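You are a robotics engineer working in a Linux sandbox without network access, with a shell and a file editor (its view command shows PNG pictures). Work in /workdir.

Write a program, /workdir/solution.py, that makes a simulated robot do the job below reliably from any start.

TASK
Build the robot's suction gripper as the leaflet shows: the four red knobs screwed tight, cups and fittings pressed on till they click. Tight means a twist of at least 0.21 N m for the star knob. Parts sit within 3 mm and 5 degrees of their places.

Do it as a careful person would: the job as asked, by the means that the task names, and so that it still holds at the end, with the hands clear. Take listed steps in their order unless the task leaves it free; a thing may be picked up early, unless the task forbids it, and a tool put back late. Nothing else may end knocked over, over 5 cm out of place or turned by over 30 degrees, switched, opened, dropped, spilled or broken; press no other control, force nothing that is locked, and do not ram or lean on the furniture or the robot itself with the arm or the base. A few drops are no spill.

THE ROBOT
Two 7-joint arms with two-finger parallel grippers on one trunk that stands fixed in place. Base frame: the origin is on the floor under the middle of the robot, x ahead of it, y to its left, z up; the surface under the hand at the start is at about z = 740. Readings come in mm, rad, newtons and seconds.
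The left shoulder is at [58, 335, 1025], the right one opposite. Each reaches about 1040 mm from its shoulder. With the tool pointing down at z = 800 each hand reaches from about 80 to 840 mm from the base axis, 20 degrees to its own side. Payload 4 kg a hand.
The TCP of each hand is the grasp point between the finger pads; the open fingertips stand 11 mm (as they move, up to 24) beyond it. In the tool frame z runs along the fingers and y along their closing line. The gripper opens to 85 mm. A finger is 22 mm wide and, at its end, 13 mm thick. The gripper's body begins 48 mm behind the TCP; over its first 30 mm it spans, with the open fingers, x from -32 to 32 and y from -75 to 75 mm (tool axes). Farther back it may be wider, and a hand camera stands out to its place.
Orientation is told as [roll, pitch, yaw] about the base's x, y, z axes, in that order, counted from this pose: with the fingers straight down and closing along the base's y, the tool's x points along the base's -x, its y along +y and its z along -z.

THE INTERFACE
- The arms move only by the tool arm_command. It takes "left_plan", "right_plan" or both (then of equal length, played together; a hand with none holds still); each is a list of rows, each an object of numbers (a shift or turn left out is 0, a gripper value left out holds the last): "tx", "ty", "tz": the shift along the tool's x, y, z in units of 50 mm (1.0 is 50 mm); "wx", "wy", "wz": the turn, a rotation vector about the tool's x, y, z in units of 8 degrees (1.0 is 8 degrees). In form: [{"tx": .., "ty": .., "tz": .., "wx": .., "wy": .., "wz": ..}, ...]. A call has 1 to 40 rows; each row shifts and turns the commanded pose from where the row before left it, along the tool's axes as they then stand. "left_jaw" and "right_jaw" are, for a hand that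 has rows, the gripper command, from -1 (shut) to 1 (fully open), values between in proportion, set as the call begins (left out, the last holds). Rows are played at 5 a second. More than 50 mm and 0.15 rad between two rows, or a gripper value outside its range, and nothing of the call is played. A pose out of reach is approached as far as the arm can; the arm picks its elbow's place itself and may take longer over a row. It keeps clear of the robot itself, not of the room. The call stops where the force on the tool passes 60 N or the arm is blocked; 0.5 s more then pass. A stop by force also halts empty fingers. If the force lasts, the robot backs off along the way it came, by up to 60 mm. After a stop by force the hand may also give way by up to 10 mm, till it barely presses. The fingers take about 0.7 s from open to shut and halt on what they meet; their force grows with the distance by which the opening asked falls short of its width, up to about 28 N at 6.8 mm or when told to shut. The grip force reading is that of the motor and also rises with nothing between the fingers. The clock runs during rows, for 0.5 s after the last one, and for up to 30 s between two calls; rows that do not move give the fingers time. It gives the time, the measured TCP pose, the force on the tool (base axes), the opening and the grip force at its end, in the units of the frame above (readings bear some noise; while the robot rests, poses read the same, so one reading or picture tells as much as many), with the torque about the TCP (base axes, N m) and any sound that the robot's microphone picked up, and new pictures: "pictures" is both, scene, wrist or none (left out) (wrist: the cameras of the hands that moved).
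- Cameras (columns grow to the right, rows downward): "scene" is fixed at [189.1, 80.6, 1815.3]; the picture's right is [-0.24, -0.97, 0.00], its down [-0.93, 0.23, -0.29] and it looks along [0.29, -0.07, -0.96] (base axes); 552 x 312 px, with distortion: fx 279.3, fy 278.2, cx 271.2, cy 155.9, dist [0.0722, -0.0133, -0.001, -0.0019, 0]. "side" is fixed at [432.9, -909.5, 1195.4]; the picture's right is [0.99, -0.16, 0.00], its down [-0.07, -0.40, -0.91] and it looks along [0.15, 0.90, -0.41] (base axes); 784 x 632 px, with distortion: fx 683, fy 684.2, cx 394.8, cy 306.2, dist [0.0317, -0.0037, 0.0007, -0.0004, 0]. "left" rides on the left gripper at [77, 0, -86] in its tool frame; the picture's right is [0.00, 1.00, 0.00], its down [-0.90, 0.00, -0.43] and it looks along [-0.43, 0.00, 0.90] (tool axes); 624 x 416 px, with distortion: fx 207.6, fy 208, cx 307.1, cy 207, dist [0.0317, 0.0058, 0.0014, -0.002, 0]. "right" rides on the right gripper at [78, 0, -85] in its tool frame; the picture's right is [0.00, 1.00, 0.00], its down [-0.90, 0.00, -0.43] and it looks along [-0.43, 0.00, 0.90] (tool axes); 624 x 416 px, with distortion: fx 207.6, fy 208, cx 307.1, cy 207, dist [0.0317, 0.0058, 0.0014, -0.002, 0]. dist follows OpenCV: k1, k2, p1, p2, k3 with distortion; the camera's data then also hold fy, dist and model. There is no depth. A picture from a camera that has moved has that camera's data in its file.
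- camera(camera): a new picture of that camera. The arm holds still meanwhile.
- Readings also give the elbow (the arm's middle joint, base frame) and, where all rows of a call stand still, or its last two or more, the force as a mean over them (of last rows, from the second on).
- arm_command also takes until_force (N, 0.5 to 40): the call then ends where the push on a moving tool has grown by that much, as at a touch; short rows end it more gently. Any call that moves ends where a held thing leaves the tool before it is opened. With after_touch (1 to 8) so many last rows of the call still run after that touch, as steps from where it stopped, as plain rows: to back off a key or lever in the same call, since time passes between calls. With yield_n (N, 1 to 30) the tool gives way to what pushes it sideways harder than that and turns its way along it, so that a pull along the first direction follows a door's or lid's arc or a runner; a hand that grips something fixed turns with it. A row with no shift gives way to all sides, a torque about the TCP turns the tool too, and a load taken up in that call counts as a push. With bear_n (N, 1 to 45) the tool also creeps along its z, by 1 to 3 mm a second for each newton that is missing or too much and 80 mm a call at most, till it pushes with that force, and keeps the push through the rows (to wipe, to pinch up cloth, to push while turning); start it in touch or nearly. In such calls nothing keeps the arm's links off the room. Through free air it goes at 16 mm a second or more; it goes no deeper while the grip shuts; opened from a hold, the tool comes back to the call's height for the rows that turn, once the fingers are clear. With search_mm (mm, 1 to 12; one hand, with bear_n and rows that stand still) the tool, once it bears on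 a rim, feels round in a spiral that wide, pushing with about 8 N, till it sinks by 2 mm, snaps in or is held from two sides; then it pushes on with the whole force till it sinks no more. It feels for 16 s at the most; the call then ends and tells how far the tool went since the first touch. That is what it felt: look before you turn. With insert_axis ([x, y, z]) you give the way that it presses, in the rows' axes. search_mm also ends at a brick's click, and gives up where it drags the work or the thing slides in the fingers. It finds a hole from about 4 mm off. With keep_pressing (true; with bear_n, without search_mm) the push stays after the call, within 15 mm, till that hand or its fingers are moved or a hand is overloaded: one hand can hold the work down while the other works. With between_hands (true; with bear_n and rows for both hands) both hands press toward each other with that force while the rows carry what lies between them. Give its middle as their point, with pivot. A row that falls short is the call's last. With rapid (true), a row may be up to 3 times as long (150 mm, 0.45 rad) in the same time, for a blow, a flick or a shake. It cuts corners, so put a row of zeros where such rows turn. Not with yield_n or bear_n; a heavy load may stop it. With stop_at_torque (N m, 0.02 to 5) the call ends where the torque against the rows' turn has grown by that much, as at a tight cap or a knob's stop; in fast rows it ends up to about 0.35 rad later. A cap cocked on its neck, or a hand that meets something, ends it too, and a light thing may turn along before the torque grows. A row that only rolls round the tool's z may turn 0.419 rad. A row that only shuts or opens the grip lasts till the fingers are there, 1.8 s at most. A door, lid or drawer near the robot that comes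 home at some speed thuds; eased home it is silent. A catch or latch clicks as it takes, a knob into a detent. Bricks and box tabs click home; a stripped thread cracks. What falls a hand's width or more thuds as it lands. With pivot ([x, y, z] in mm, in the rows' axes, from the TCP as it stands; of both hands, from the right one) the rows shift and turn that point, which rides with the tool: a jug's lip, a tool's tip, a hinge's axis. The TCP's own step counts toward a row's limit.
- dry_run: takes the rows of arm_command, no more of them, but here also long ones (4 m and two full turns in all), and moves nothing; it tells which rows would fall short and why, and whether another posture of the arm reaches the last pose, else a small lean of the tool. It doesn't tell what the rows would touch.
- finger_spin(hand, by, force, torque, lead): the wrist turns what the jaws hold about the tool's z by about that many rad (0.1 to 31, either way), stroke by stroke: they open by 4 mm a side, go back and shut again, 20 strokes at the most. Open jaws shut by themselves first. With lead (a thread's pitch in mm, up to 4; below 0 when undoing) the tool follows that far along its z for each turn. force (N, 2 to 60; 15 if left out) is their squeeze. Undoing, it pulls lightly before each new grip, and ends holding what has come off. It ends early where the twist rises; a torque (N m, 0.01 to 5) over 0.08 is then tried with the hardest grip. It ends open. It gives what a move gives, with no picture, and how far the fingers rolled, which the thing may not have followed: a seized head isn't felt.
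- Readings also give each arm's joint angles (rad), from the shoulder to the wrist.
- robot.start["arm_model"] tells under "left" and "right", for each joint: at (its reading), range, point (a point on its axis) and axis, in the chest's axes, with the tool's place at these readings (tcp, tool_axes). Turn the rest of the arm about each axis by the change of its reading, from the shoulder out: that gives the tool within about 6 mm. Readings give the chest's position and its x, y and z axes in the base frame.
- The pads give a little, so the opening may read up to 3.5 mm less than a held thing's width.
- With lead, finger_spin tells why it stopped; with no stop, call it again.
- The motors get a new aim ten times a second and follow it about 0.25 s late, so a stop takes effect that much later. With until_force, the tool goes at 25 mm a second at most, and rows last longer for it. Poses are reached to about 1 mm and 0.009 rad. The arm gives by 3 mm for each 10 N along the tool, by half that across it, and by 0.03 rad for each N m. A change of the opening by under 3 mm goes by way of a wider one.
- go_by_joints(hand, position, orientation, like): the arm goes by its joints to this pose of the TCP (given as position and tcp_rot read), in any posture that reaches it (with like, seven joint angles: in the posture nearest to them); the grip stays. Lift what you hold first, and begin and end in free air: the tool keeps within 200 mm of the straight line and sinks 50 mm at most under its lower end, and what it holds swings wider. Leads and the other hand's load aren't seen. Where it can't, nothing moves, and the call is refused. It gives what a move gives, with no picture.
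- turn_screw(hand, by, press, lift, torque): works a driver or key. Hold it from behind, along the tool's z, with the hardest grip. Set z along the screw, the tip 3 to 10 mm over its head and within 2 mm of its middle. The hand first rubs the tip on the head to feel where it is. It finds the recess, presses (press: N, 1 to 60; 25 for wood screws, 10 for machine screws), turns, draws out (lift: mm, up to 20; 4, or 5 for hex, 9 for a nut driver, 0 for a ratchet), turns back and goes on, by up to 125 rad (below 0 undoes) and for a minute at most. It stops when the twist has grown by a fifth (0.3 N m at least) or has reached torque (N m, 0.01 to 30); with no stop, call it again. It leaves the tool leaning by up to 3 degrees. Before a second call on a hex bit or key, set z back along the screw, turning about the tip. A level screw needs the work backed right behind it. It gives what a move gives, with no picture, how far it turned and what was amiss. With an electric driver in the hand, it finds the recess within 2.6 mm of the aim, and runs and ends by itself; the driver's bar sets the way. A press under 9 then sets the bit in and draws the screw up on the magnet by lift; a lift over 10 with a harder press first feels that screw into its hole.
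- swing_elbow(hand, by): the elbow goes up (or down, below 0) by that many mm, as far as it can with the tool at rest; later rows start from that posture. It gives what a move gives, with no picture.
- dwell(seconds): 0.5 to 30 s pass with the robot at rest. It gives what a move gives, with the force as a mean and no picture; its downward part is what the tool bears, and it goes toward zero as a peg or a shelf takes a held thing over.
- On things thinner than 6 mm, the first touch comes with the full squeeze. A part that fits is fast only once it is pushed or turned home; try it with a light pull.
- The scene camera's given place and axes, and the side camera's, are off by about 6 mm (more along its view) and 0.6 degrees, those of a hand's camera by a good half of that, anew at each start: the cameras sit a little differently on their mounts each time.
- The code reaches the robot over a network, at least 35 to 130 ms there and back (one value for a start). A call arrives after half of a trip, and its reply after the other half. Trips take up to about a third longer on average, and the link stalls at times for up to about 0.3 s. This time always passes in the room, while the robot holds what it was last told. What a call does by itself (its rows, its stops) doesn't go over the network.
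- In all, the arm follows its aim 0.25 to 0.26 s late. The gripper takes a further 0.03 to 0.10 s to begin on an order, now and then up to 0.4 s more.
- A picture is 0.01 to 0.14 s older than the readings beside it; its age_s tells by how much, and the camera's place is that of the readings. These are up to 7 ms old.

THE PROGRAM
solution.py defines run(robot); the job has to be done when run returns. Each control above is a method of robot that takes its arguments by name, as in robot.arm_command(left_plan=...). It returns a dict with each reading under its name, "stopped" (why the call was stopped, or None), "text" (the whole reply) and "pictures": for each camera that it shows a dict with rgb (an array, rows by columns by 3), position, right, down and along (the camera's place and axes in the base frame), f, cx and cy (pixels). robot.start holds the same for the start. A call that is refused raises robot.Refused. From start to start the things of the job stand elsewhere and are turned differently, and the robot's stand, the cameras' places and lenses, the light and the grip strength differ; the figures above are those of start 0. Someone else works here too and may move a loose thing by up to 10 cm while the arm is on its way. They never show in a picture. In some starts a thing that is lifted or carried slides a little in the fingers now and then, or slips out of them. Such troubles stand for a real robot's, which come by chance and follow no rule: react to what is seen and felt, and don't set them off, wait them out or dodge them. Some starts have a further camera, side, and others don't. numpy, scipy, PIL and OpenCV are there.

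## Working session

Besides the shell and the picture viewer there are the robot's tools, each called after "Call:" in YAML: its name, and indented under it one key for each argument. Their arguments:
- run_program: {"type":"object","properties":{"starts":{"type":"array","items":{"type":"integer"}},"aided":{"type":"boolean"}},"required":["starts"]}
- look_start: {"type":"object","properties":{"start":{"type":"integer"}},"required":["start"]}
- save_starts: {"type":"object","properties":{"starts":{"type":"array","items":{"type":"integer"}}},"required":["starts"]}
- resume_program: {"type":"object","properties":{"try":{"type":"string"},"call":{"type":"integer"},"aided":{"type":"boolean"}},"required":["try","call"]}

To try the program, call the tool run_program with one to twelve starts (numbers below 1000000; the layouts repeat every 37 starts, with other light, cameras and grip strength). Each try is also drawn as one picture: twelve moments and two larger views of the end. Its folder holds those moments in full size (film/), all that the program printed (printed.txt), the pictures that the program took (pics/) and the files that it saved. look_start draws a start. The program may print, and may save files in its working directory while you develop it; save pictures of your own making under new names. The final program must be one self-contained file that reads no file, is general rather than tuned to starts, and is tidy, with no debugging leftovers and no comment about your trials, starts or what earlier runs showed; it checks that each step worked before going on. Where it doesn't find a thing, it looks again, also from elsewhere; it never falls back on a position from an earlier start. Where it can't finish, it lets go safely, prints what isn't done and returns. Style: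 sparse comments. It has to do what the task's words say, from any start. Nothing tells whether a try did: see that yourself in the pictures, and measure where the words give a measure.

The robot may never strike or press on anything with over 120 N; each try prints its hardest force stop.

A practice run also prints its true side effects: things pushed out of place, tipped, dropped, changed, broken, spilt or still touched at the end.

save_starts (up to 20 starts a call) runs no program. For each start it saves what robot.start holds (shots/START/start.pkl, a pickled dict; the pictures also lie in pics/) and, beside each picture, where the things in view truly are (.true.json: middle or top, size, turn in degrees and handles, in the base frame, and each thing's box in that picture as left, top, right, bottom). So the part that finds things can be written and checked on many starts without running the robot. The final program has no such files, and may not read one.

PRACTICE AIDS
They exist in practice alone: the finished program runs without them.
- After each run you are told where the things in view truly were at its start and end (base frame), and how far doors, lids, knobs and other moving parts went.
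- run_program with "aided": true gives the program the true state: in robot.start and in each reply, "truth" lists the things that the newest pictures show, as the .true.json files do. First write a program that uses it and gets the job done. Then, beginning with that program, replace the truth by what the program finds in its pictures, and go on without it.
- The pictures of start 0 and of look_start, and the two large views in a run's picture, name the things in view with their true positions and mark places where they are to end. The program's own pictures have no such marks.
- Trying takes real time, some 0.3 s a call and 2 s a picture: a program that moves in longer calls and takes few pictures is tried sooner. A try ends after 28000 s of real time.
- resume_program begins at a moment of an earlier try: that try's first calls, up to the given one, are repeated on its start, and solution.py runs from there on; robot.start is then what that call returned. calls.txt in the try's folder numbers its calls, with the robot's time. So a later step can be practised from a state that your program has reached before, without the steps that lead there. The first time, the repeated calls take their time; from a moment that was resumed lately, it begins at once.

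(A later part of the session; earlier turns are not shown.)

```bash
cd /workdir; cat src/d_see.py
```

```text
# ---------------------------------------------------------------- recognising parts

NEUTRALS = ("grey", "pale", "white", "dark", "glossy", "steel")
WARM = ("brass", "yellow", "orange")


def alike(colour):
    """The colours that can be mistaken for this one."""
    if colour in ("white", "pale"):
        return ("grey", "white", "glossy", "steel")
    if colour in NEUTRALS:
        return NEUTRALS + ("slate",) * (colour != "grey")
    return WARM if colour in WARM else (colour,)


def ramp(value, middle, half):
    return np.clip((value - middle) / (2 * half) + 0.5, 0, 1)


def colour_maps(rgb, tint):
    """How much each pixel looks like each colour of the parts, judged against the table's own colour."""
    image = cv2.GaussianBlur(rgb.astype(np.float32), (0, 0), 0.6) + 4
    warm = np.log(image[..., 0] / image[..., 1]) - tint[0]
    cool = np.log(image[..., 2] / image[..., 1]) - tint[1]
    strength, hue = np.hypot(warm, cool), np.degrees(np.arctan2(-cool, warm))
    value = image.mean(2)
    table = ((strength < 0.055) & (value > 35)).astype(np.float32)
    level = np.median(value[table > 0]) if table.any() else 150.0
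    value /= (cv2.GaussianBlur(value * table, (0, 0), 14) + level * 0.03) / (cv2.GaussianBlur(table, (0, 0), 14) + 0.03)

    def vivid(middle, spread, least):
        return ramp(strength, least, 0.12) * ramp(spread - abs((hue - middle + 180) % 360 - 180), 0, 4) * ramp(value, 0.16, 0.05)

    plain = 1 - ramp(strength, 0.28, 0.06)
    neutral = ramp(cool - warm, 0.085, 0.04) * plain
    glossy = np.maximum(neutral, 1 - ramp(value, 0.3, 0.08))
    unlettered = cv2.morphologyEx(vivid(168, 25, 0.29), cv2.MORPH_CLOSE, disc(4))
    return {"red": vivid(-3, 20, 0.29), "orange": vivid(37, 19, 0.36), "yellow": vivid(82, 14, 0.45),
            "brass": vivid(68, 22, 0.2), "green": unlettered, "blue": vivid(-125, 22, 0.34),
            "grey": neutral * ramp(value, 0.25, 0.06), "pale": neutral * ramp(value, 0.72, 0.08),
            "white": plain * np.maximum(ramp(cool - warm, 0.055, 0.03) * ramp(value, 0.62, 0.1), ramp(value, 1.2, 0.08)),
            "glossy": glossy, "dark": glossy * (1 - ramp(value, 0.62, 0.12)),
            "shade": 1 - ramp(value, 0.16, 0.05), "plain": plain}


def table_tint(views, hub):
    spots = apply(hub, [[(x, y, 0) for x in range(-180, 150, 8) for y in range(-500, 500, 8)]])
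    colours = np.vstack([view.sample(view.rgb, spots)[0] for view in views]) + 4.0
    tints = np.log(colours[:, ::2] / colours[:, 1:2])[colours.mean(1) > 70]
    blueness = tints[:, 1] - tints[:, 0]
    return np.median(tints[abs(blueness - np.percentile(blueness, 25)) < 0.04], 0)


def fill_hull(image, pixels, value=1):
    hull = cv2.convexHull(np.round(pixels * 16).astype(np.int32))
    cv2.fillConvexPoly(image, hull, value, shift=4)


def disc(radius):
    return cv2.getStructuringElement(cv2.MORPH_ELLIPSE, (2 * radius + 1,) * 2)


def grow(mask, pixels):
    return cv2.dilate(mask, disc(pixels))


def silhouette(view, bodies):
    mask = np.zeros(view.rgb.shape[:2], np.uint8)
    for solid, place in bodies:
        fill_outline(view, mask, apply(place, solid.corners))
    return mask


def fill_outline(view, mask, points):
    if np.ptp(points, axis=0).max() > 100 and len(points) <= 40:
        corners = points[::max(len(points) // 8, 1)]
        points = np.vstack([points] + [np.linspace(a, b, 40) for a, b in itertools.combinations(corners, 2)])
    local = apply(inverse(view.pose), points)
    points = points[length(local[:, :2]) < 2.6 * local[:, 2]]
    if len(points) > 2:
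        fill_hull(mask, view.project(points))


def hand_silhouette(view):
    mask = np.zeros(view.rgb.shape[:2], np.uint8)
    star = np.vstack([np.eye(3), -np.eye(3)])
    for piece, mirror in itertools.product(hand_pieces(view.opening)[:5], (1, -1)):
        points = (piece[:, None, :3] + piece[:, None, 3:] * star * 1.2).reshape(-1, 3) * [1, mirror, 1]
        fill_outline(view, mask, apply(view.tool, points))
    return grow(mask, 3)


class Window:
    """The patch of a picture round a part, in which poses of that part are scored."""

    def __init__(self, view, kind, pose, unknown, margin=14):
        self.view, self.kind, self.camera, self.margin = view, kind, view.pose, margin
        self.raised = Part(kind, pose).level > TABLE
        self.colours = sorted({solid.colour for solid in SHAPES[kind]} - {"steel"})
        self.corners = np.vstack([solid.corners for solid in SHAPES[kind]])
        self.cuts = np.cumsum([len(solid.corners) for solid in SHAPES[kind]])[:-1]
        pixels = view.project(apply(pose, self.corners))
        self.grain = length(apply(pose, MIDDLES[kind]) - self.camera[:3, 3]) / view.focal[0]
        self.origin = np.clip(pixels.min(0) - margin / self.grain - 3, -60, 900)
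        size = np.clip(pixels.max(0) + margin / self.grain + 3 - self.origin, 8, 500)
        self.zoom = min(5.0, 190 / np.sqrt(size.prod()))
        warp = np.column_stack([np.eye(2) / self.zoom, self.origin])
        size = tuple(int(n) for n in size * self.zoom)

        def cut(image):
            return cv2.warpAffine(image.astype(np.float32), warp, size, flags=cv2.INTER_LINEAR | cv2.WARP_INVERSE_MAP)

        self.known = np.array([cut(unknown(colour) == 0) for colour in self.colours])
        self.likeness = np.array([cut(view.maps[colour]) for colour in self.colours]) * self.known
        self.known[[colour not in NEUTRALS for colour in self.colours]] *= 1 - cut(view.maps["shade"])
        self.gain = 2 * self.likeness - self.known

    def paint(self, pose):
        labels = np.zeros(self.known.shape[1:], np.uint8)
        pixels = (self.view.project(apply(pose, self.corners), self.camera) - self.origin) * self.zoom
        eye = apply(inverse(pose), self.camera[:3, 3])[2]
        pieces = sorted(zip(SHAPES[self.kind], np.split(pixels, self.cuts)), key=lambda p: -abs(p[0].pose[2, 3] - eye))
        for solid, points in pieces:
            if solid.colour == "grey" and (self.raised or abs(pose[2, 0]) > 0.9):  # only the upper face stands out
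                fill_hull(labels, points, 99)
                points = points[np.argsort(solid.corners @ pose[2, :3])[4:]]
            fill_hull(labels, points, 99 if solid.colour == "steel" else self.colours.index(solid.colour) + 1)
        return labels

    def score(self, pose):
        labels = self.paint(pose)
        return sum(gain[labels == k + 1].sum() for k, gain in enumerate(self.gain)) / self.zoom ** 2

    def judge(self, pose):
        """How well the pose fits (0 to 1), what share of the part is in sight, and on how many pixels."""
        labels = self.paint(pose)
        painted = (labels > 0).astype(np.uint8)
        band = grow(painted, int(max(5 / self.grain, 3) * self.zoom)) > grow(painted, int(self.zoom))
        hits = sum(like[labels == k + 1].sum() for k, like in enumerate(self.likeness))
        seen = sum(known[labels == k + 1].sum() for k, known in enumerate(self.known))
        main = self.colours.index("grey" if self.kind == "boom" else KEY_COLOUR[self.kind])
        whole = ((labels > 0) & (labels < 99)).sum()
        return hits / (seen + self.likeness[main][band].sum() + 1), seen / (whole + 1), seen / self.zoom ** 2


def slid(part, before, hidden, after):
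    """Whether a part that stood at its pose in the first picture has moved in the fingers by the second."""
    outline = silhouette(before, part.bodies())
    rows, columns = np.nonzero(cv2.erode(outline, np.ones((3, 5), np.uint8)) > hidden)
    if len(rows) < 100:
        return False
    if part.kind in ("knob", "cup"):  # too plain to be matched: only their far rim tells
        rim = np.roll(outline, -7, 0) > np.roll(outline, 7, 0)
        rim &= abs(np.arange(rim.shape[1]) - columns.mean()) < 1.3 * columns.std()
        change = (after.maps[KEY_COLOUR[part.kind]] - before.maps[KEY_COLOUR[part.kind]])[rim].astype(float)
        debug("slid", part.kind, change.mean() * 14)
        return abs(change.mean()) * 14 > 2 and hidden[rim].mean() < 0.1
    first, second = (cv2.GaussianBlur(np.log(view.rgb + 12.0), (0, 0), 0.8) for view in (before, after))
    first = first[rows, columns]
    y, x = (rows - rows.mean()) / 30, (columns - columns.mean()) / 30
    shading = np.stack([y ** i * x ** j for i in range(4) for j in range(3 - i // 2)], 1)

    def misfit(shift):
        moved = np.stack([map_coordinates(second[..., k], (rows + shift, columns), order=1, mode="nearest") for k in range(3)], 1)
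        terms = np.hstack([moved, shading])
        return np.sqrt(np.mean((terms @ np.linalg.lstsq(terms, first, rcond=None)[0] - first) ** 2))

    shifts = np.arange(-12, 12.1, 0.5)
    misfits = np.array([misfit(shift) for shift in shifts])
    debug("slid", part.kind, len(rows), shifts[misfits.argmin()], np.round(misfits[[24, misfits.argmin(), 20, 28, 12, 36]] * 100, 1))
    return abs(shifts[misfits.argmin()]) > (1.2 if misfit(0) > 1.15 * misfits.min() else 3)


def nudged(kind, pose, motion):
    """The pose after a shift and a turn about the part's middle (six numbers, base axes)."""
    middle, spin = apply(pose, MIDDLES[kind]), turn(motion[3:])
    return frame(middle + motion[:3] + spin @ (pose[:3, 3] - middle), spin @ pose[:3, :3])


def table_motions(kind, pose):
    arm = {"boom": 35, "ejector": 20}.get(kind, 10)
    turns = int(kind not in ROUND or abs(pose[2, 2]) < 0.97)
    rolls = int(kind == "knob" and abs(pose[2, 2]) < 0.97)
    return np.array([[1, 0, 0, 0, 0, 0], [0, 1, 0, 0, 0, 0]] + [[0, 0, 0, 0, 0, 1 / arm]] * turns
                    + [[0, 0, 0, *pose[:3, 2] / arm]] * rolls)


def refine(windows, pose, motions, step=4.0, finest=0.1):
    kind = windows[0].kind

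    def cost(x):
        if abs(x).max() > windows[0].margin:
            return 1e9
        return -sum(window.score(nudged(kind, pose, x @ motions)) for window in windows)

    x = np.zeros(len(motions))
    for size in (step, step / 3):
        simplex = np.vstack([x, x + np.eye(len(x)) * size])
        fit = minimize(cost, x, method="Nelder-Mead",
                       options=dict(initial_simplex=simplex, xatol=finest, fatol=1e10, maxfev=60 * len(x)))
        x = fit.x
    return -fit.fun, nudged(kind, pose, x @ motions)


def best_rests(windows, spot, spills, level, tries=2):
    """For each way to lie, the best score and pose of a part that is seen near a spot; the best of all first."""
    kind = windows[0].kind
    found = []
    for spill in spills:
        lying = Rotation.from_euler("xy", spill, degrees=True).as_matrix()
        plain = kind in ROUND and abs(lying[2, 2]) > 0.97
        span = np.pi / 3 if kind == "knob" and abs(lying[2, 2]) > 0.97 else 2 * np.pi
        yaws = [0] if plain else np.arange(0, span, np.pi / 12 if kind in ("boom", "knob") else np.pi / 8)
        poses = [resting(kind, turn_z(yaw) @ lying, *spot[:2], level) for yaw in yaws]
        best = np.argmax([sum(window.score(pose) for window in windows) for pose in poses])
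        starts = (poses[best:] + poses[:best])[::max(len(poses) // tries, 4)]
        found.append(max((refine(windows, pose, table_motions(kind, pose), finest=0.3) for pose in starts), key=SCORE))
    return sorted(found, key=SCORE, reverse=True)


def find_leaflet(hub, views):
    """Finds the leaflet by its foot: a long straight edge on the table that all the views agree on."""
    xs, ys = np.arange(100, 460, 2.0), np.arange(-560, 561, 2.0)
    grid = apply(hub, np.stack(np.broadcast_arrays(xs[:, None], ys, 0.0), -1))
    edges = seen = 0.0
    for view in views:
        clear = cv2.erode(view.sample(1.0 - hand_silhouette(view), grid), np.ones((5, 5))) > 0.99
        light = cv2.blur(view.sample(np.log(view.rgb.mean(2) + 8), grid), (7, 1))
        edges, seen = edges + np.minimum(abs(cv2.Sobel(light, -1, 0, 1)), 0.5) * clear, seen + clear
    edges = np.minimum(cv2.blur(edges / (seen + 0.3), (1, 3)), 0.25)
    x, y = np.mgrid[-130:131:2, -260:261:2]
    found = []
    for yaw in np.radians(np.arange(-25, 25.1, 0.75)):
        a, b = x * np.cos(yaw) + y * np.sin(yaw), abs(y * np.cos(yaw) - x * np.sin(yaw))
        line = (abs(a) < 4) & (b < LEAFLET_HALF + 30)
        weights = line * np.sign(LEAFLET_HALF - b) - 0.2 * ((abs(a + 22) < 10) & (b < LEAFLET_HALF))
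        score = cv2.filter2D(edges, -1, weights / line.sum(), borderType=cv2.BORDER_CONSTANT)
        score[xs < 140] = -9
        i, j = np.unravel_index(score.argmax(), score.shape)
        found.append((score[i, j], xs[i], ys[j], yaw))
    _, x, y, yaw = max(found)
    return hub @ frame((x, y, 0), turn_z(yaw))


class World:
    """What is known of the table: the hub, the leaflet and the parts."""

    def __init__(self, hub, views):
        self.hub, self.leaflet = hub, find_leaflet(hub, views)
        self.tints = {arm: table_tint([view for view in views if view.arm is arm], hub) for arm in {view.arm for view in views}}
        self.parts, self.trails, self.failures = [], {}, {}

    def local(self, point):
        return apply(inverse(self.hub), point)

    def leaflet_bodies(self):
        leaning = self.leaflet @ frame(axes=turn([0, 0.5, 0]))
        return [(LEAFLET_BOARD, leaning), (LEAFLET_STAND, leaning), (LEAFLET_FOOT, self.leaflet)]

    def bodies(self, *without):
        return ([(solid, self.hub) for solid in HUB_TOP + HUB_FOOT] + self.leaflet_bodies()
                + [body for part in self.parts if part not in without for body in part.bodies()])

    def loose(self, kind=None):
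        return [part for part in self.parts if not part.mounted and kind in (None, part.kind)]

    def on_table(self, point, margin=0.0):
        x, y, _ = self.local(point).T
        free = (x > TABLE_NEAR + margin) & (x < TABLE_FAR - margin) & (abs(y) < TABLE_SIDE - margin)
        x, y, _ = apply(inverse(self.leaflet), point).T
        return free & ((x < -margin) | (abs(y) > LEAFLET_HALF + 6 + margin))

    def prepare(self, view):
        view.maps = {colour: image.astype(np.float16) for colour, image in colour_maps(view.rgb, self.tints[view.arm]).items()}
        view.hand = hand_silhouette(view)
        top = np.zeros_like(view.hand)
        fill_outline(view, top, apply(self.hub, [(x, y, 0) for x in (TABLE_NEAR + 4, TABLE_FAR)
                                                 for y in (4 - TABLE_SIDE, TABLE_SIDE - 4)]))
        view.leaflet, view.plate = silhouette(view, self.leaflet_bodies()), silhouette(view, [(PLATE, self.hub)])
        view.backdrop = grow(1 - top, 2) | view.leaflet
        value, shown = view.rgb.mean(2), view.plate > view.hand
        if shown.any():  # on the plate, light grey is what is brighter than its surroundings and wider than lettering
            scale = np.clip(view.focal[0] / length(self.local(view.pose[:3, 3]) - UP * PLATE_TOP), 0.6, 1.8)
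            around = cv2.medianBlur(np.where(shown, value, np.median(value[shown])).astype(np.uint8), 2 * int(50 * scale) + 1)
            bright = cv2.morphologyEx(ramp((value + 4) / (around + 4.0), 1.27, 0.08) * shown, cv2.MORPH_OPEN, disc(int(3.5 * scale)))
            for colour in ("grey", "pale", "white"):
                view.maps[colour][shown] = (bright * view.maps["plain"])[shown]
        return view

    def lookalikes(self, view, colour):
        """Where the hub shows a colour that can be mistaken for this one."""
        foot, top = (silhouette(view, [(solid, self.hub) for solid in solids if solid.colour in alike(colour)])
                     for solids in (HUB_FOOT, HUB_TOP))
        return (foot > view.plate) | top

    def masks(self, view, spot, without=None):
        """For each colour, the pixels that say nothing about a part at this spot."""
        eye, above = view.pose[:3, 3], spot[2] > PLATE_LEVEL
        front, behind = [(solid, self.hub) for solid in HUB_TOP if not above], []
        for part in self.parts:
            if part is not without and (length(part.middle - spot) < 220):
                nearer = part.mounted or length(part.middle - eye) < length(spot - eye)
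                (front if nearer and not above else behind).extend(part.bodies())
        hidden = view.hand | grow(silhouette(view, front), 2)

        def unknown(colour):
            mask = silhouette(view, [body for body in behind if body[0].colour in alike(colour)]) | self.lookalikes(view, colour)
            return hidden | grow(mask, 2) | (view.backdrop if colour in NEUTRALS else 0)

        return unknown

    def window(self, view, part, margin=14):
        return Window(view, part.kind, part.pose, self.masks(view, part.middle, part), margin)

    def unexplained(self, view, kind, spills):
        """Where the picture has this kind's key colour and nothing known accounts for it."""
        colour = KEY_COLOUR[kind]
        bodies = [body for part in self.parts for body in part.bodies()
                  if not part.mounted or colour in NEUTRALS or body[0].colour in alike(colour)]
        known = grow(silhouette(view, bodies) | self.lookalikes(view, colour) | view.leaflet, 2)
        taken = view.hand | known | (view.backdrop if colour in NEUTRALS else 0)
        shown = view.maps[colour] > 0.5
        if spills and kind == "silencer":  # upside down it shows little but its collar
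            shown |= (view.maps["dark"] > 0.5) & (grow(view.plate, 3) == 0)
        return cv2.morphologyEx((shown & (taken == 0)).astype(np.uint8), cv2.MORPH_CLOSE, np.ones((3, 3)))

    def sightings(self, view, kind, patches):
        """The spots that a picture's patches may show, with their levels; other pictures tell of ones high on the hub."""
        height, eye = MIDDLES[kind][2] * (1.7 if kind == "sensor" else 1.2), view.pose[:3, 3]
        perches = PLATE_LEVEL + np.arange(10, 55, 4.0)
        _, _, stats, centres = cv2.connectedComponentsWithStats(patches[view])
        for pixels, centre in sorted(zip(stats[1:, 4], map(tuple, centres[1:])), reverse=True)[:12]:
            levels = [PLATE_LEVEL if abs(self.local(view.onto(centre, PLATE_LEVEL))[:2]).max() < PLATE_HALF - 4 else TABLE]
            ray = np.array([view.onto(centre, level + height) for level in perches])
            votes = (length(self.local(ray)[:, :2]) < 175) * sum(
                other.sample(mask, ray[None])[0] for other, mask in patches.items() if length(other.pose[:3, 3] - eye) > 90)
            if votes.any() and any(part.mounted for part in self.parts):
                levels.append(perches[votes == votes.max()].mean())
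            for level in levels:
                spot = view.onto(centre, level + height)
                area = pixels * (length(spot - eye) / view.focal[0]) ** 2
                if pixels >= 10 and area > (500 if kind == "boom" else 70) and self.on_table(spot):
                    yield spot, level

    def missing(self):
        return [kind for kind, count in COUNTS.items() if sum(part.kind == kind for part in self.parts) < count]

    def weigh(self, view, part):
        """Fits the part to a picture and keeps the best pose so far; returns the evidence that it is there."""
        if not view.shows(part.middle):
            return 0.0
        window = self.window(view, part)
        before, share, pixels = window.judge(part.pose)
        if pixels < 20 or share < 0.15:
            return 0.0
        _, pose = refine([window], part.pose, table_motions(part.kind, part.pose), step=2.5, finest=0.2)
        if part.kind in OBLONG:
            pose = max(pose, nudged(part.kind, pose, np.append(0 * UP, np.pi * UP)), key=window.score)
        match, fitted_share, _ = window.judge(pose)
        if match > 0.55 and fitted_share > share / 2:
            share, sureness = fitted_share, match ** 2 * min(fitted_share, 0.9) ** 2 / window.grain
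            if sureness > part.sureness or (before < 0.7 * match and sureness > 0.2):
                part.pose, part.sureness = pose, sureness
        elif fitted_share <= share / 2:
            match = before
        return (match - 0.45) * share ** 2 / window.grain

    def discover(self, fresh, views, spills=False):
        """Adds missing parts that show in the fresh pictures and that all the pictures agree on."""
        for kind in sorted(self.missing(), key=list(KEY_COLOUR).index):
            found, patches = [], {view: self.unexplained(view, kind, spills) for view in views}
            for view in fresh:
                for spot, level in self.sightings(view, kind, patches):
                    if any(length(part.middle - spot) < (45 if kind == "boom" else 16) for _, part in found):
                        continue
                    guess = resting(kind, np.eye(3), *spot[:2], level)
                    window = Window(view, kind, guess, self.masks(view, spot), 62 if kind == "boom" else 30)
                    part = Part(kind, best_rests([window], spot, [(0, 0)] + SPILLS[kind] * spills, level)[0][1])
                    if self.weigh(view, part) > 0 and part.sureness and self.on_table(part.middle):
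                        nearest = sorted(views, key=lambda v: length(v.pose[:3, 3] - spot) + 1e3 * (not v.shows(spot)))
                        found.append((sum(self.weigh(other, part) for other in nearest[:6]), part))
            for evidence, part in sorted(found, key=SCORE, reverse=True):
                others = [body for other in self.loose() for body in other.bodies()]
                if evidence > 0.01 and kind in self.missing() and distances([part.middle], others)[0] > 4:
                    self.parts.append(part)
                    part.examined, part.failures = not spills and part.sureness > 0.1, self.failures.pop(kind, 0)
                    if len(fresh) == 1: debug("PRINT found", part.kind, self.local(part.middle), "%.2f" % evidence)

    def revise(self, view):
        """Corrects the loose parts near the camera and forgets those that are no longer there."""
        for part in self.loose():
            if length(part.middle - view.pose[:3, 3]) < 330 and self.weigh(view, part) < -0.06:
                self.forget(part)

    def forget(self, part, *carried_to):
        """Gives a part up as lost, and notes the way along which to look for it."""
        self.parts.remove(part)
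        debug("PRINT forget", part.kind, self.local(part.middle))
        self.failures[part.kind] = part.failures + 1
        self.trails[part.kind] = np.linspace(part.middle, (part.middle, *carried_to)[-1], 12)

    def confirm(self, view, part):
        """Fits a part afresh from close by, in case it was moved or mistaken."""
        if part.upright:
            wide = self.window(view, part, 62 if part.kind == "boom" else 30)
            score, part.pose = best_rests([wide], part.middle, [(0, 0)], part.level)[0]
            if part.kind not in OBLONG and part.failures % 2 == 0:
                part.examined = best_rests([wide], part.middle, SPILLS[part.kind], part.level)[0][0] < 1.02 * score
        part.sureness = 0
        self.weigh(view, part)
        match, share, _ = self.window(view, part).judge(part.pose)
        debug("confirm", part.kind, "%.2f %.2f" % (match, share))
        if share > 0.3 and match < (0.5 if part.upright else 0.4):
            self.forget(part)

    def settle(self, part, views):
        """Finds from several pictures how a part lies: flat in one of its usual ways, or propped on something."""
        windows = [self.window(view, part, 40 if part.kind == "boom" else 24) for view in views]
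        standing = best_rests(windows, part.middle, [(0, 0)], part.level)[0]
        spilt = best_rests(windows, part.middle, SPILLS[part.kind], part.level, tries=6)
        doubt = 0.04 + 0.3 * (1 - max(window.judge(standing[1])[1] for window in windows))
        score, pose = spilt[0] if spilt[0][0] > standing[0] + doubt * abs(standing[0]) else standing
        propped = [refine(windows, start, np.diag([1, 1, 1, 0.05, 0.05, 0.05])) for _, start in [standing] + spilt[:3]]
        needed = score + ((0.16 if part.level == TABLE else 0.04) + doubt) * abs(score)
        debug("settle", part.kind, score, spilt[0][0], max(propped, key=SCORE)[0], pose[2, :3], max(propped, key=SCORE)[1][2, :3], [np.round(w.judge(pose), 2) for w in windows])
        ground = min(part.level, PLATE_LEVEL) - 4
        propped = [item for item in propped if apply(item[1], SKINS[part.kind])[:, 2].min() > ground]
        part.pose = max([(needed, pose)] + propped, key=SCORE)[1]
        part.sureness, part.examined = 0.4, True
        if max(match * (share > 0.15) for match, share, _ in (window.judge(part.pose) for window in windows)) < 0.5:
            self.forget(part)
```

```bash
cd /workdir; cat src/e_arm.py
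```

```text
# ---------------------------------------------------------------- arms

class Link:
    """Calls to the robot; keeps the last readings and counts the parts heard to snap in and to pop out."""

    def __init__(self, robot):
        self.robot, self.state = robot, robot.start
        self.snaps = self.pops = 0

    def call(self, control, **arguments):
        try:
            reply = getattr(self.robot, control)(**arguments)
        except self.robot.Refused as refusal:
            raise Trouble(f"{control} was refused: {refusal}")
        if "left_position" in reply:
            self.state = reply
        heard = " ".join(line for line in reply["text"].splitlines() if line.startswith("heard"))
        self.snaps += heard.count("snap") + heard.count("click")
        self.pops += heard.count("pop")
        return reply


class Arm:
    REACH = 726.0

    def __init__(self, link, name):
        self.link, self.name = link, name
        self.side = 1 if name == "left" else -1
        model = link.state["arm_model"][name]
        chest = frame(link.state["chest position"], np.array(link.state["chest axes"]).T)
        self.shoulder = apply(chest, model["point"][1])
        self.wrist_length = length(np.subtract(model["point"][5], model["tcp"]))
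        self.aim = self.pose
        self.given_mount = self.mount = inverse(self.pose) @ View(link.state["pictures"][name]).given
        self.parked, self.lens = False, None

    def read(self, what):
        return np.array(self.link.state[f"{self.name}_{what}"], float)

    @property
    def pose(self):
        return frame(self.read("position"), Rotation.from_euler("xyz", self.read("tcp_rot")).as_matrix() @ TOOL_DOWN)

    @property
    def opening(self):
        return float(self.read("grip_width"))

    def spare_reach(self, poses):
        wrist = poses[..., :3, 3] - poses[..., :3, 2] * self.wrist_length
        distance = length(wrist - self.shoulder)
        return np.minimum(self.REACH - distance, distance - 272)

    def easy_yaw(self, position):
        """The yaw at which the last joint is in the middle of its range."""
        return bearing(position - self.shoulder) + self.side * 3.0

    def twist(self, poses):
        return wrap(yaw_of(poses) - self.easy_yaw(poses[..., :3, 3]))

    def within_reach(self, pose):
        """The pose, moved towards the shoulder or away from it until it can be reached."""
        out = apply(pose, -UP * self.wrist_length) - self.shoulder
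        step = heading(bearing(out)) * (10 if length(out) < 500 else -10)
        for _ in range(80):
            if self.spare_reach(pose) > 0:
                break
            pose = shifted(pose, step)
        return pose

    def path(self, goals, step=40, swing=0.13, first=None):
        """Poses from the present aim through the goals; the yaw goes the way round that the wrist allows."""
        poses = [self.aim if first is None else first]
        joint = -self.side * self.read("joint angles")[6] if first is None else 0
        twist = joint + wrap(self.twist(poses[0]) - joint)
        for goal in goals:
            start = poses[-1]
            (yaw0, lean0), (yaw1, lean1) = yaw_and_lean(start[:3, :3]), yaw_and_lean(goal[:3, :3])
            way = goal[:3, 3] - start[:3, 3]
            drift = wrap(self.easy_yaw(goal[:3, 3]) - self.easy_yaw(start[:3, 3]))
            spin = wrap(yaw1 - yaw0)
            if abs(spin) > 0.3 or length(way) > 150:
                spin = self.twist(goal) - twist + drift
            twist += spin - drift
            count = int(max(length(way) / step, (abs(spin) + length(lean1 - lean0)) / swing) + 0.999) or 1
            poses += [frame(start[:3, 3] + way * f, tool_axes(yaw0 + spin * f, lean0 + (lean1 - lean0) * f))
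                      for f in np.arange(1, count + 1) / count]
            if goal is not goals[-1] and 15 < step < 50:
                poses.append(poses[-1])
        return poses

    @staticmethod
    def rows(poses):
        steps = [inverse(a) @ b for a, b in zip(poses, poses[1:])]
        return [dict(zip(("tx", "ty", "tz", "wx", "wy", "wz"),
                         map(float, (*s[:3, 3] / 50, *np.degrees(turn_vector(s[:3, :3])) / 8)))) for s in steps]

    def can_follow(self, goals):
        for coarse in (1, 2, 4, 8):
            rows = self.rows(self.path(goals, 120 * coarse, 0.35 * coarse))
            if len(rows) <= 40:
                break
        try:
            return "every row is in reach" in self.link.call("dry_run", **{f"{self.name}_plan": rows})["text"]
        except Trouble:
            return False

    def play(self, rows, opening=None, **options):
        self.parked = False
        if opening is not None:
            options[f"{self.name}_jaw"] = float(np.clip(opening / 42.5 - 1, -1, 1))
        return self.link.call("arm_command", **{f"{self.name}_plan": rows}, **options)

    def move(self, *goals, step=40, opening=None, **options):
        """Goes through the goals; tells whether it got to the last one."""
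        poses = self.path(goals, step)
        for first in range(0, len(poses) - 1, 40):
            stretch = poses[first:first + 41]
            reply = self.play(self.rows(stretch), opening, **options)
            if reply["stopped"] and "as was asked" in reply["stopped"]:
                origin, way = stretch[-2][:3, 3], stretch[-1][:3, 3] - stretch[-2][:3, 3]
                way /= length(way) + 1e-9
                self.aim = frame(origin + way * (way @ (self.pose[:3, 3] - origin)), stretch[-1][:3, :3])
                return False
            if reply["stopped"] or length(self.pose[:3, 3] - stretch[-1][:3, 3]) > 25 or "as far as" in reply["text"]:
                self.aim = self.pose
                return False
            self.aim = stretch[-1]
        return True

    def set_jaws(self, opening):
        self.play([{}], opening)
        return self.opening

    def look(self):
        reply = self.play([{}, {}], pictures="wrist")
        self.aim = self.pose
        return View(reply["pictures"][self.name], self)

    def rest_pose(self):
        spot = np.array([*self.shoulder[:2], TABLE + 350]) + heading(self.side * 0.75) * 440
        return frame(spot, tool_axes(self.easy_yaw(spot) - self.side))

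    def unwind(self):
        """At the rest pose, brings joints that have wandered far back to a plain posture."""
        joints = self.read("joint angles")
        if abs(joints[[0, 2, 4]]).max() > 1.9 or joints[[1, 5]].min() < 0:
            self.link.call("go_by_joints", hand=self.name, position=self.read("position").tolist(),
                           orientation=self.read("tcp_rot").tolist(), like=[self.side * 0.75, 0.4, 0, 1.4, 0, 1.4, self.side])
            self.aim = self.pose

    def shift(self, way, force=6, step=10):
        """Moves straight until the tool meets something; tells whether it went all the way."""
        return self.move(shifted(self.aim, way), step=step, until_force=force)

    def bear(self, rows, **options):
        reply = self.play(rows, **options)
        self.aim = self.pose
        return reply
```

```bash
cd /workdir; cat src/f_plan.py
```

```text
# ---------------------------------------------------------------- planning

Plan = namedtuple("Plan", "cost arm part hold width opening skew way_out place")
Stroke = namedtuple("Stroke", "plan poses")

# For a grip from above: the width, the height at which the pads meet the part, and how far behind the fingertips.
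GRIPS = {"boom": (22, 13, 5), "knob": (27, 15, 7), "cup": (39.5, 29, 18), "filter": (28, 21, 12),
         "ejector": (24, 21, 10), "silencer": (17, 27, 12), "sensor": (19, 32, 13)}
ALONG = {"boom": (-27, -8, 12), "ejector": (0, -14, 14)}
MOST_TWIST, MOST_LEAN, STROKE, APPROACH = 2.45, 1.24, 4 * np.pi / 3, 65.0
YAWS = np.array([frame(axes=turn_z(k * np.pi / 12)) for k in range(24)])
ON_SIDE = frame(axes=turn([np.pi / 2, 0, 0])) @ YAWS[::12]
RISE = UP * np.array([0, 10, 20, 32, 45, 60, 80])[:, None]


class Slot:
    """Where a part belongs: on the hub or on another slot's part. It first touches entry mm higher."""

    def __init__(self, kind, base, position, entry, yaw=0.0):
        self.kind, self.base, self.entry, self.part = kind, base, entry, None
        self.offset = frame(position, turn_z(yaw))

    @property
    def pose(self):
        base = self.base
        if isinstance(base, Slot):
            base = base.part.pose if base.part else base.pose
        return base @ self.offset

    def bodies(self):
        return [(solid, self.pose) for solid in SHAPES[self.kind]]

    def push_pose(self, axes):
        """The pose of the tool with these axes whose shut fingertips rest on the fitted part."""
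        top = apply(self.pose, (-14, 0, 31) if self.kind == "ejector" else 2 * MIDDLES[self.kind])
        return frame(top - axes @ (np.clip(-100 * axes[2, 0], -10, 10), 0, fingertip(0)), axes)


def leaflet_steps(hub):
    booms = [Slot("boom", hub, heading(a) * (STUD_RADIUS + 37) + UP * PLATE_TOP, 24, a) for a in DIAGONALS]
    knobs = [Slot("knob", hub, heading(a) * STUD_RADIUS + UP * 82, 2) for a in DIAGONALS]
    cups = [Slot("cup", boom, (38, 0, 21), 10) for boom in booms]
    ejector = Slot("ejector", hub, (0, 0, PLATE_TOP), 9, -np.pi / 2)
    return booms + knobs + cups + [Slot("filter", hub, (60, 0, PLATE_TOP), 11), ejector,
                                   Slot("silencer", ejector, (18, 0, 31), 10), Slot("sensor", hub, (-60, 0, PLATE_TOP), 10)]


def make_holds(width, facings, pitches, contacts, offsets):
    """Poses of the tool in a part's frame: every facing, pitch, point of contact and place of that on the pads."""
    axes = facings[:, None, :3, :3] @ turn(np.outer(pitches, [0, 1, 0])) @ TOOL_DOWN
    on_pad = np.array([(side, 0, fingertip(width) - depth) for side, depth in offsets])
    holds = np.tile(np.eye(4), (len(facings), len(pitches), len(contacts), len(offsets), 1, 1))
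    holds[..., :3, :3] = axes[:, :, None, None]
    holds[..., :3, 3] = np.array(contacts, float)[:, None] - np.einsum("fpij,oj->fpoi", axes, on_pad)[:, :, None]
    return holds.reshape(-1, 4, 4)


def faces(kind):
    """The ways to clasp a part: width, frames whose y is the closing line, and points of contact."""
    width = GRIPS[kind][0]
    if kind == "boom":
        return [(width, YAWS[::12], [(x, 0, z) for x in (-46, -25, 0, 25, 46) for z in (5, 11)]),
                (16, ON_SIDE, [(x, y, 8) for x in (-40, -15, 10) for y in (-5, 5)])]
    if kind == "ejector":
        return [(width, YAWS[::12], [(x, 0, z) for x in (-22, 0, 22) for z in (7, 15, 24)]),
                (60, YAWS[6::12], [(0, y, z) for y in (-4, 4) for z in (10, 20)])]
    heights = {"knob": (9.5, 13, 17), "cup": (29,), "filter": (9, 21, 37), "silencer": (9, 20, 32), "sensor": (10, 24, 39)}
    other = (18, YAWS, [(0, 0, 3), (0, 0, 6)]) if kind == "cup" else (2 * MIDDLES[kind][2], ON_SIDE, [MIDDLES[kind]])
    return [(width, YAWS, [(0, 0, z) for z in heights[kind]]), other]


def swept_hand(width, opening):
    shut = hand_balls(width)
    return np.vstack([hand_balls(opening), shut[shut[:, 2] > 10]])


def least_gap(poses, ways, balls, bodies, cap=8.0, floor=TABLE):
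    """The least gap over each pose shifted by each of the ways."""
    moved = np.repeat(np.reshape(poses, (-1, 1, 4, 4)), np.shape(ways)[-2], 1)
    moved[..., :3, 3] += ways
    return gaps(moved, balls, bodies, cap, floor).reshape(moved.shape[:2]).min(1)


def backwards(poses, distances):
    return -poses[..., None, :3, 2] * np.array(distances)[:, None]


def lean_of(poses):
    return np.arccos(np.clip(-poses[..., 2, 2], -1, 1))


def strain(arm, poses, wanted_twist=0.0):
    """How awkward poses are for an arm; infinite where it cannot take them."""
    spare, twist = arm.spare_reach(poses), arm.twist(poses)
    cost = 0.25 * (twist - wanted_twist) ** 2 + np.clip(1 - spare / 25, 0, 1) * 2
    return np.where((spare > 0) & (abs(twist) < MOST_TWIST) & (lean_of(poses) < MOST_LEAN), cost, np.inf)


def crowding(gap):
    return np.where(gap > 2.5, np.maximum(7 - gap, 0) * 0.5, np.inf)


def direct_plans(part, slot, arms, bodies):
    """Ways to take an upright part from above straight to its slot, the best first."""
    kind = part.kind
    if not part.upright or part.level > TABLE or least_gap(part.pose, RISE[1:], part_balls(kind), bodies)[0] < 4:
        return []
    width, height, depth = GRIPS[kind]
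    balls, symmetric, alongs = swept_hand(width, width + 14), kind not in OBLONG, ALONG.get(kind, [0])
    facings = YAWS[::1 if kind in ROUND else 2 if symmetric else 12]
    plans = []
    for pitch, along in itertools.product([0] if kind == "knob" else [0, -0.2, 0.2, -0.4, 0.4, -0.6, 0.6], alongs):
        if plans and min(plan.cost for plan in plans) < 2.5 + 6 * abs(pitch):
            break
        holds = make_holds(width, facings, [pitch], [(along, 0, height)], [(0, depth)])
        places = slot.pose @ (YAWS @ holds[0] if symmetric else holds)
        costs = []
        for poses, wanted in ((part.pose @ holds, 0.0), (places, STROKE / 2 * (kind == "knob"))):
            cost = np.array([strain(arm, poses, wanted) for arm in arms])
            usable = np.isfinite(cost).any(0)
            if usable.any():
                ways = np.concatenate([backwards(poses[usable], RISE[1:, 2]), np.tile(RISE, (usable.sum(), 1, 1))], 1)
                cost[:, usable] += crowding(least_gap(poses[usable], ways[:, -7 if pitch == 0 else 0:], balls, bodies))
            costs.append(cost)
        if kind == "knob":
            costs[0] += 1.5 * (np.arange(len(holds)) % 2)
        for arm, pick, place in zip(arms, *costs):
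            for i in np.argsort(pick)[:4]:
                j = place.argmin() if symmetric else i
                cost = pick[i] + place[j] + 6 * abs(pitch) + 0.6 * (along != alongs[0])
                if np.isfinite(cost):
                    plans.append(Plan(cost, arm, part, holds[i], width, width + 14, 0.0, 0 * UP, places[j] @ inverse(holds[i])))
    return sorted(plans, key=lambda plan: plan.cost)


def disorder(kind, axes):
    """How many times a part with these axes has to be turned over before it stands upright."""
    up = axes[..., 2, :3]
    return np.where(up[..., 2] > 0.9, 0, np.where((up[..., 2] < -0.6) | ((kind == "boom") & (abs(up[..., 1]) > 0.7)), 2, 1))


def grip_pose(part, hold, skew):
    """Where the tool grips; with a skew it is turned about the vertical, and the part turns as the jaws shut."""
    tool = part.pose @ hold
    turned = frame(axes=turn_z(skew)) @ tool
    turned[..., 3] += (tool - turned) @ [0, 0, 12, 1]
    return turned


def loose_plans(part, arms, bodies):
    """Ways to take a part at any tilt of the hand: first to turn it nearer to upright, then to move it as it lies."""
    now = disorder(part.kind, part.pose)
    return (turning_plans(part, arms, bodies, now - 1) if now else []) + turning_plans(part, arms, bodies, now)


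def turning_options(part, arms, bodies, goal):
    """Grips that are free, and from which the part can be set down with no more disorder than the goal."""
    kind = part.kind
    as_it_lies = 0 < disorder(kind, part.pose) == goal
    skews = (0, 0.45, -0.45, 0.85, -0.85) if kind == "boom" or as_it_lies and abs(part.pose[2, 2]) < 0.7 else (0,)
    for width, facings, contacts in faces(kind):
        holds = make_holds(width, facings, np.radians(np.arange(-180, 180, 10)), contacts, [(0, 10), (0, 4), (-7, 4), (7, 4)])
        base = np.tile([0, 0.5, 1, 1], len(holds) // 4) + 0.01 * length(holds[:, :3, 3] - MIDDLES[kind])
        if kind == "cup" and width < 20:
            base[gaps(holds, hand_balls(width + 2), Part(kind, np.eye(4)).bodies(), 1.0, -np.inf) < 0] = np.inf
        upright = np.repeat(facings, len(holds) // len(facings), 0).transpose(0, 2, 1)
        rests = [frame(axes=turn([0, tilt, 0])) @ upright for tilt in (0, np.pi / 2, -np.pi / 2)]
        for rest, skew in itertools.product([np.tile(part.pose, (len(holds), 1, 1))] if as_it_lies else rests, skews):
            rest[:, 2, 3] = TABLE - (SKINS[kind] @ rest[:, 2, :3].T).min(0)
            poses, places = grip_pose(part, holds, skew), rest @ holds
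            cost = base + 1.5 * (lean_of(poses) ** 2 + lean_of(places) ** 2) + 8 * abs(skew) + 10 * abs(poses[:, 2, 1])
            cost[(disorder(kind, rest) > goal) | (lean_of(places) > MOST_LEAN)] = np.inf
            before = poses @ frame(-UP * APPROACH)
            costs = np.array([cost + np.where(arm.spare_reach(before) > 0, strain(arm, poses), np.inf) for arm in arms])
            opening = min(width + 10 - part.daring * 1.6 + (60 if kind == "boom" else 40) * abs(skew), 85)
            balls, usable = swept_hand(width, opening), np.flatnonzero(np.isfinite(costs).any(0))
            usable = usable[gaps(places[usable], balls, []) > (1 if goal else 3)]
            for some in (balls[::9], balls):
                usable = usable[gaps(poses[usable], some, bodies, cap=3.0) + part.daring > 2.5]
            for (arm, cost), i in itertools.product(zip(arms, costs), usable):
                if np.isfinite(cost[i]):
                    yield Plan(cost[i], arm, part, holds[i], width, opening, skew, None, resting(kind, rest[i, :3, :3], 0, 0))


def turning_plans(part, arms, bodies, goal, most=20):
    plans = []
    for plan in sorted(turning_options(part, arms, bodies, goal), key=lambda plan: plan.cost)[:15 * most]:
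        if len(plans) >= 6 and plan.cost > min(other.cost for other in plans) + 0.5 or len(plans) >= most:
            break
        tool = grip_pose(part, plan.hold, plan.skew)
        gap = least_gap(tool, backwards(tool, (0, 12, 25, 45, 70)), swept_hand(plan.width, plan.opening), bodies)[0]
        cost = plan.cost + crowding(gap + part.daring)
        way = way_out(plan, bodies) if np.isfinite(cost) else None
        if way is not None:
            plans.append(plan._replace(cost=float(cost), way_out=way))
    return sorted(plans, key=lambda plan: plan.cost)[:8]


def loaded_hand(kind, hold, width):
    return np.vstack([hand_balls(width), part_balls(kind, inverse(hold))])


def way_out(plan, bodies):
    """The level shift that takes a held part to where it can be lifted."""
    part = plan.part
    tools = [shifted(grip_pose(part, plan.hold, plan.skew * share), UP * 2.5) for share in (0, 0.5, 1)]
    swing = gaps(tools, part_balls(part.kind, inverse(plan.hold)), bodies, cap=0.0)
    if swing.min() < swing[0] - 3 - part.daring:
        return None
    tool, balls = tools[-1], loaded_hand(part.kind, plan.hold, plan.width)
    least = min(gaps(tool, balls, bodies)[0], 2.0) - 0.8 - part.daring
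    if least_gap(tool, RISE[1:], balls, bodies)[0] > (3 - part.daring if part.level == TABLE else least):
        return 0 * UP
    for far in (20, 35, 50, 70, 100):
        ways = YAWS[:, :3, 0] * far
        ends = np.array([shifted(tool, way) for way in ways])
        room = least_gap(ends, RISE[1:], balls, bodies, 10.0) + np.minimum(plan.arm.spare_reach(ends), 0)
        for i in np.argsort(-room)[:6]:
            if room[i] > 7 and least_gap(tool, np.linspace(0 * UP, ways[i], 12), balls, bodies)[0] > least:
                return ways[i]
    return None


def rake_strokes(part, booms, arms, hub, bodies_without):
    """Ways to draw a part from under the plate with the side of a boom that is held by one end."""
    local = apply(inverse(hub), part.middle)
    axis = abs(local[:2]).argmax()
    outward = hub[:3, axis] * np.sign(local[axis])
    need = max(PLATE_HALF + 30 - abs(local[axis]), 25)
    skin = apply(part.pose, SKINS[part.kind])
    options = []
    for end, pitch, facing in itertools.product((1, -1), (0, -0.25, 0.25, -0.5, 0.5, -0.75, 0.75), YAWS[::12]):
        hold = make_holds(22, facing[None], [pitch], [(44 * end, 0, 12)], [(0, 6)])[0]
        for angle, overlap, side in itertools.product(np.arange(-1.0, 1.01, 0.125), (14, 7), (1, -1)):
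            push = turn_z(angle) @ outward
            ahead = np.cross(UP, push) * side
            back = ((skin - part.middle) @ push).min() - 11 - 3
            start = frame((*(part.middle + push * back - ahead * (55 - overlap))[:2], TABLE), turn_z(bearing(ahead * -end))) @ hold
            entry = next(far for far in range(20, 400, 10)
                         if abs(apply(inverse(hub), part.middle + push * back + ahead * (overlap - far))[:2]).max() > PLATE_HALF + 22)
            poses = np.array([shifted(start, -ahead * entry), start, shifted(start, push * (need / np.cos(angle) + 3))])
            for arm in arms:
                cost = strain(arm, poses).max() + 3 * angle ** 2 + 3 * abs(pitch) + (overlap < 10) + (end < 0)
                if np.isfinite(cost):
                    options += [(cost + 0.15 * height, arm, hold, frame(UP * height) @ poses) for height in (4, 9, 13.7)]
    strokes, picks = [], {}
    for cost, arm, hold, poses in sorted(options, key=SCORE):
        if (arm, id(hold)) not in picks:
            costs = [strain(arm, boom.pose @ hold)
                     + crowding(least_gap(boom.pose @ hold, RISE, swept_hand(22, 36), bodies_without(boom))[0])
                     + crowding(least_gap(boom.pose, RISE[1:], part_balls("boom"), bodies_without(boom))[0]) for boom in booms]
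            picks[arm, id(hold)] = booms[np.argmin(costs)] if booms and np.isfinite(min(costs)) else None
        boom = picks[arm, id(hold)]
        if boom is None:
            continue
        bodies, balls = bodies_without(boom, part), loaded_hand("boom", hold, 22)
        first, start, last = poses[:, :3, 3]
        ways = np.vstack([np.linspace(first, start, 9), np.linspace(start, last, 6), first + RISE]) - start
        others = [body for body in bodies if body[0] not in HUB_TOP + HUB_FOOT]
        if (gaps(poses[1], balls, bodies, cap=4.0)[0] > 2.2 and least_gap(poses[1], ways, balls, bodies)[0] > 2.2
                and least_gap(poses[1], ways, balls, others, floor=0)[0] > 6 - part.daring
                and least_gap(poses[1], ways[:9], balls, part.bodies())[0] > 1.5
                and least_gap(part.pose, UP * 9 + np.linspace(0 * UP, last - start, 5), part_balls(part.kind),
                              [body for body in bodies if body[0] not in HUB_TOP])[0] > 1):
            strokes.append(Stroke(Plan(cost, arm, boom, hold, 22, 36, 0.0, 0 * UP, resting("boom", np.eye(3), 0, 0)), poses))
            if len(strokes) == 4:
                break
    return strokes


def free_places(world, slots, arms, plan, slot, avoid):
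    """Clear places, the nearest first, where a held part can be set down; at first only such as suit its next move."""
    arm, part, kind = plan.arm, plan.part, plan.part.kind
    bodies = world.bodies(part) + [body for later in slots if not later.part for body in later.bodies()]
    turns = disorder(kind, plan.place)
    x, y = np.mgrid[TABLE_NEAR:TABLE_FAR:25, -TABLE_SIDE:TABLE_SIDE:25].reshape(2, -1)
    spots = apply(world.hub, np.stack([x, y, 0 * x + 12], 1))
    radius = length((SKINS[kind] - MIDDLES[kind])[:, :2]).max()
    room = distances(spots, bodies, cap=200.0) - radius
    usable = world.on_table(spots, radius + 35) & (room > 32) & (np.hypot(x, y) > 215 + radius)
    cost = length(spots - arm.pose[:3, 3]) + 0.4 * np.hypot(x, y) + 5 * np.maximum((130 if turns else 60) - room, 0)
    cost += 1000 * ~world.on_table(spots, radius + 80) * bool(turns) - 2 * distances(spots, world.leaflet_bodies(), cap=130.0 + radius)
    above = np.array([frame(spot, TOOL_DOWN) for spot in spots])
    cost -= 2 * np.minimum(np.max([other.spare_reach(above) for other in arms], 0), 40)
    for other in avoid:
        cost += 1000 * (length(spots - other.middle) < 230 + radius)
    balls, tried, spare = swept_hand(plan.width, plan.opening), [part.middle] * bool(turns or part.moves > 1), []

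    def suits(place):
        if turns:
            return len(turning_plans(Part(kind, place), arms, world.bodies(part), turns - 1, most=3)) == 3
        return slot is None or any(other.cost < 9 for other in direct_plans(Part(kind, place), slot, arms, world.bodies(part)))

    for spot in spots[usable][np.argsort(cost[usable])]:
        if len(spare) > 100 or any(length(spot - other) < 60 for other in tried):
            continue
        places = frame((*spot[:2], 0)) @ YAWS @ resting(kind, plan.place[:3, :3], 0, 0)
        tools = places @ plan.hold
        costs = strain(arm, tools)
        order = [i for i in np.argsort(costs + 0.3 * wrap(yaw_of(tools) - yaw_of(arm.pose)) ** 2) if costs[i] < 4]
        for i in order[:21:3] if turns or kind in OBLONG else order[:3]:
            ways = np.vstack([backwards(tools[i], (0, 25, 50)), RISE[2::2]])
            if least_gap(tools[i], ways, balls, bodies, 14.0)[0] >= min(gaps(tools[i], balls, [])[0], 12) - 0.1:
                tried.append(spot)
                if suits(places[i]):
                    yield places[i]
                    break
                spare.append(places[i])
    yield from spare


def routes(arm, goal, balls, bodies, hub):
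    """Clear ways from the arm's aim to a goal, the lowest first: up, across and down."""
    start = arm.aim

    def gap(first, *goals):
        poses = np.array(arm.path(goals, 12, 0.1, first))
        return gaps(poses, balls, bodies).min() if arm.spare_reach(poses).min() > min(arm.spare_reach(start), 0) - 12 else -np.inf

    leave, arrive = np.minimum(gaps([start, goal], balls, bodies), 2.5) - 2
    if gap(start, goal) > 14:
        yield [goal]
    middle = apply(inverse(hub), (start[:3, 3] + goal[:3, 3]) / 2)
    for lift in (0, 25, 50, 80, 120, 170, 230, 290):
        z = min(max(start[2, 3], goal[2, 3]) + lift, TABLE + 380)
        up, over = arm.within_reach(at_height(start, z)), arm.within_reach(at_height(goal, z))
        if gap(start, up) > leave and gap(over, goal) > arrive:
            spot = apply(hub, (middle[0] - 130, middle[1], z - TABLE))
            detour = frame(spot, tool_axes(arm.easy_yaw(spot) + (arm.twist(up) + arm.twist(over)) / 2))
            straightened = [frame(pose[:3, 3], tool_axes(yaw_of(pose))) for pose in (up, over) if lean_of(pose) > 0.3]
            for between in ([], [detour], straightened)[:3 if straightened else 2]:
                across = [arm.within_reach(pose) for pose in between] + [over]
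                if gap(up, *across) > 14:
                    yield [up, *across, goal]


def visibility(arm, poses, points, hub):
    """How well the hand's camera would show each point from each pose of the tool, from 0 to 1."""
    cameras = poses @ arm.mount
    local = (points - cameras[:, None, :3, 3]) @ cameras[:, :3, :3]
    u, v = np.moveaxis(arm.lens.project(local, np.eye(4)).astype(int), -1, 0)
    clear = grow(np.pad(arm.lens.hand, 1, constant_values=1), 18) == 0
    seen = clear[np.clip(v, 0, len(clear) - 1), np.clip(u, 0, clear.shape[1] - 1)] & (local[..., 2] > 60)
    eyes, points = apply(inverse(hub), cameras[:, :3, 3])[:, None], apply(inverse(hub), points)
    for z in (PLATE_UNDER, PLATE_TOP):
        crossing = points + (eyes - points) * ((z - points[:, 2]) / (eyes[..., 2] - points[:, 2]))[..., None]
        seen &= (abs(crossing[..., :2]).max(-1) > PLATE_HALF + 2) | (points[:, 2] > z)
    return seen * np.clip(1.5 - length(local) / 380, 0.05, 1)


def in_sight(eye, points, world):
    """Which points are not hidden from an eye by the parts that are fitted."""
    ways = (eye - points) / length(eye - points)[:, None]
    samples = points + ways * np.arange(14, 150, 9.0)[:, None, None]
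    bodies = [body for part in world.parts if part.mounted for body in part.bodies()]
    return distances(samples.reshape(-1, 3), bodies, cap=3.0).reshape(samples.shape[:2]).min(0) > 2


def viewpoints(arm, points, weights, world, random, earlier=None):
    """Poses of the tool with their worth for a look at the weighted points, from another side than an earlier eye."""
    count = 1500
    focus = points[random.choice(len(points), count, p=weights / weights.sum())]
    azimuth, zenith = random.uniform(-np.pi, np.pi, count), random.uniform(0.45, 1.15, count)
    outward = np.stack([np.cos(azimuth), np.sin(azimuth), 0 * azimuth], 1)
    sight = outward * np.sin(zenith)[:, None] + UP * np.cos(zenith)[:, None]
    lean = np.maximum(zenith - random.uniform(0.3, 0.9, count), 0)
    poses = np.tile(np.eye(4), (count, 1, 1))
    poses[:, :3, :3] = tool_axes((azimuth + np.pi + random.uniform(-0.9, 0.9, count))[:, None], np.cross(UP, outward) * lean[:, None])
    poses[:, :3, 3] = focus + sight * random.uniform(160, 340, (count, 1)) - poses[:, :3, :3] @ arm.mount[:3, 3]
    worth = np.exp(-0.05 * strain(arm, poses) - 0.15 * lean - length(poses[:, :3, 3] - arm.aim[:3, 3]) / 4000)
    if earlier is not None:
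        worth *= np.minimum(length(sight - (earlier - focus) / length(earlier - focus)[:, None]), 0.9) ** 2
    usable = np.flatnonzero(worth)[:400]
    usable = usable[gaps(poses[usable], hand_balls(85), world.bodies(), cap=25.0) > 22]
    chief = np.argsort(-weights)[:500]
    poses, shown = poses[usable], visibility(arm, poses[usable], points[chief], world.hub) * weights[chief] * worth[usable, None]
    choices = [(shown[i] @ in_sight((poses[i] @ arm.mount)[:3, 3], points[chief], world), arm, poses[i])
               for i in np.argsort(-shown.sum(1))[:40]]
    return [choice for choice in sorted(choices, key=SCORE, reverse=True)[:5] if choice[0] > 0]
```

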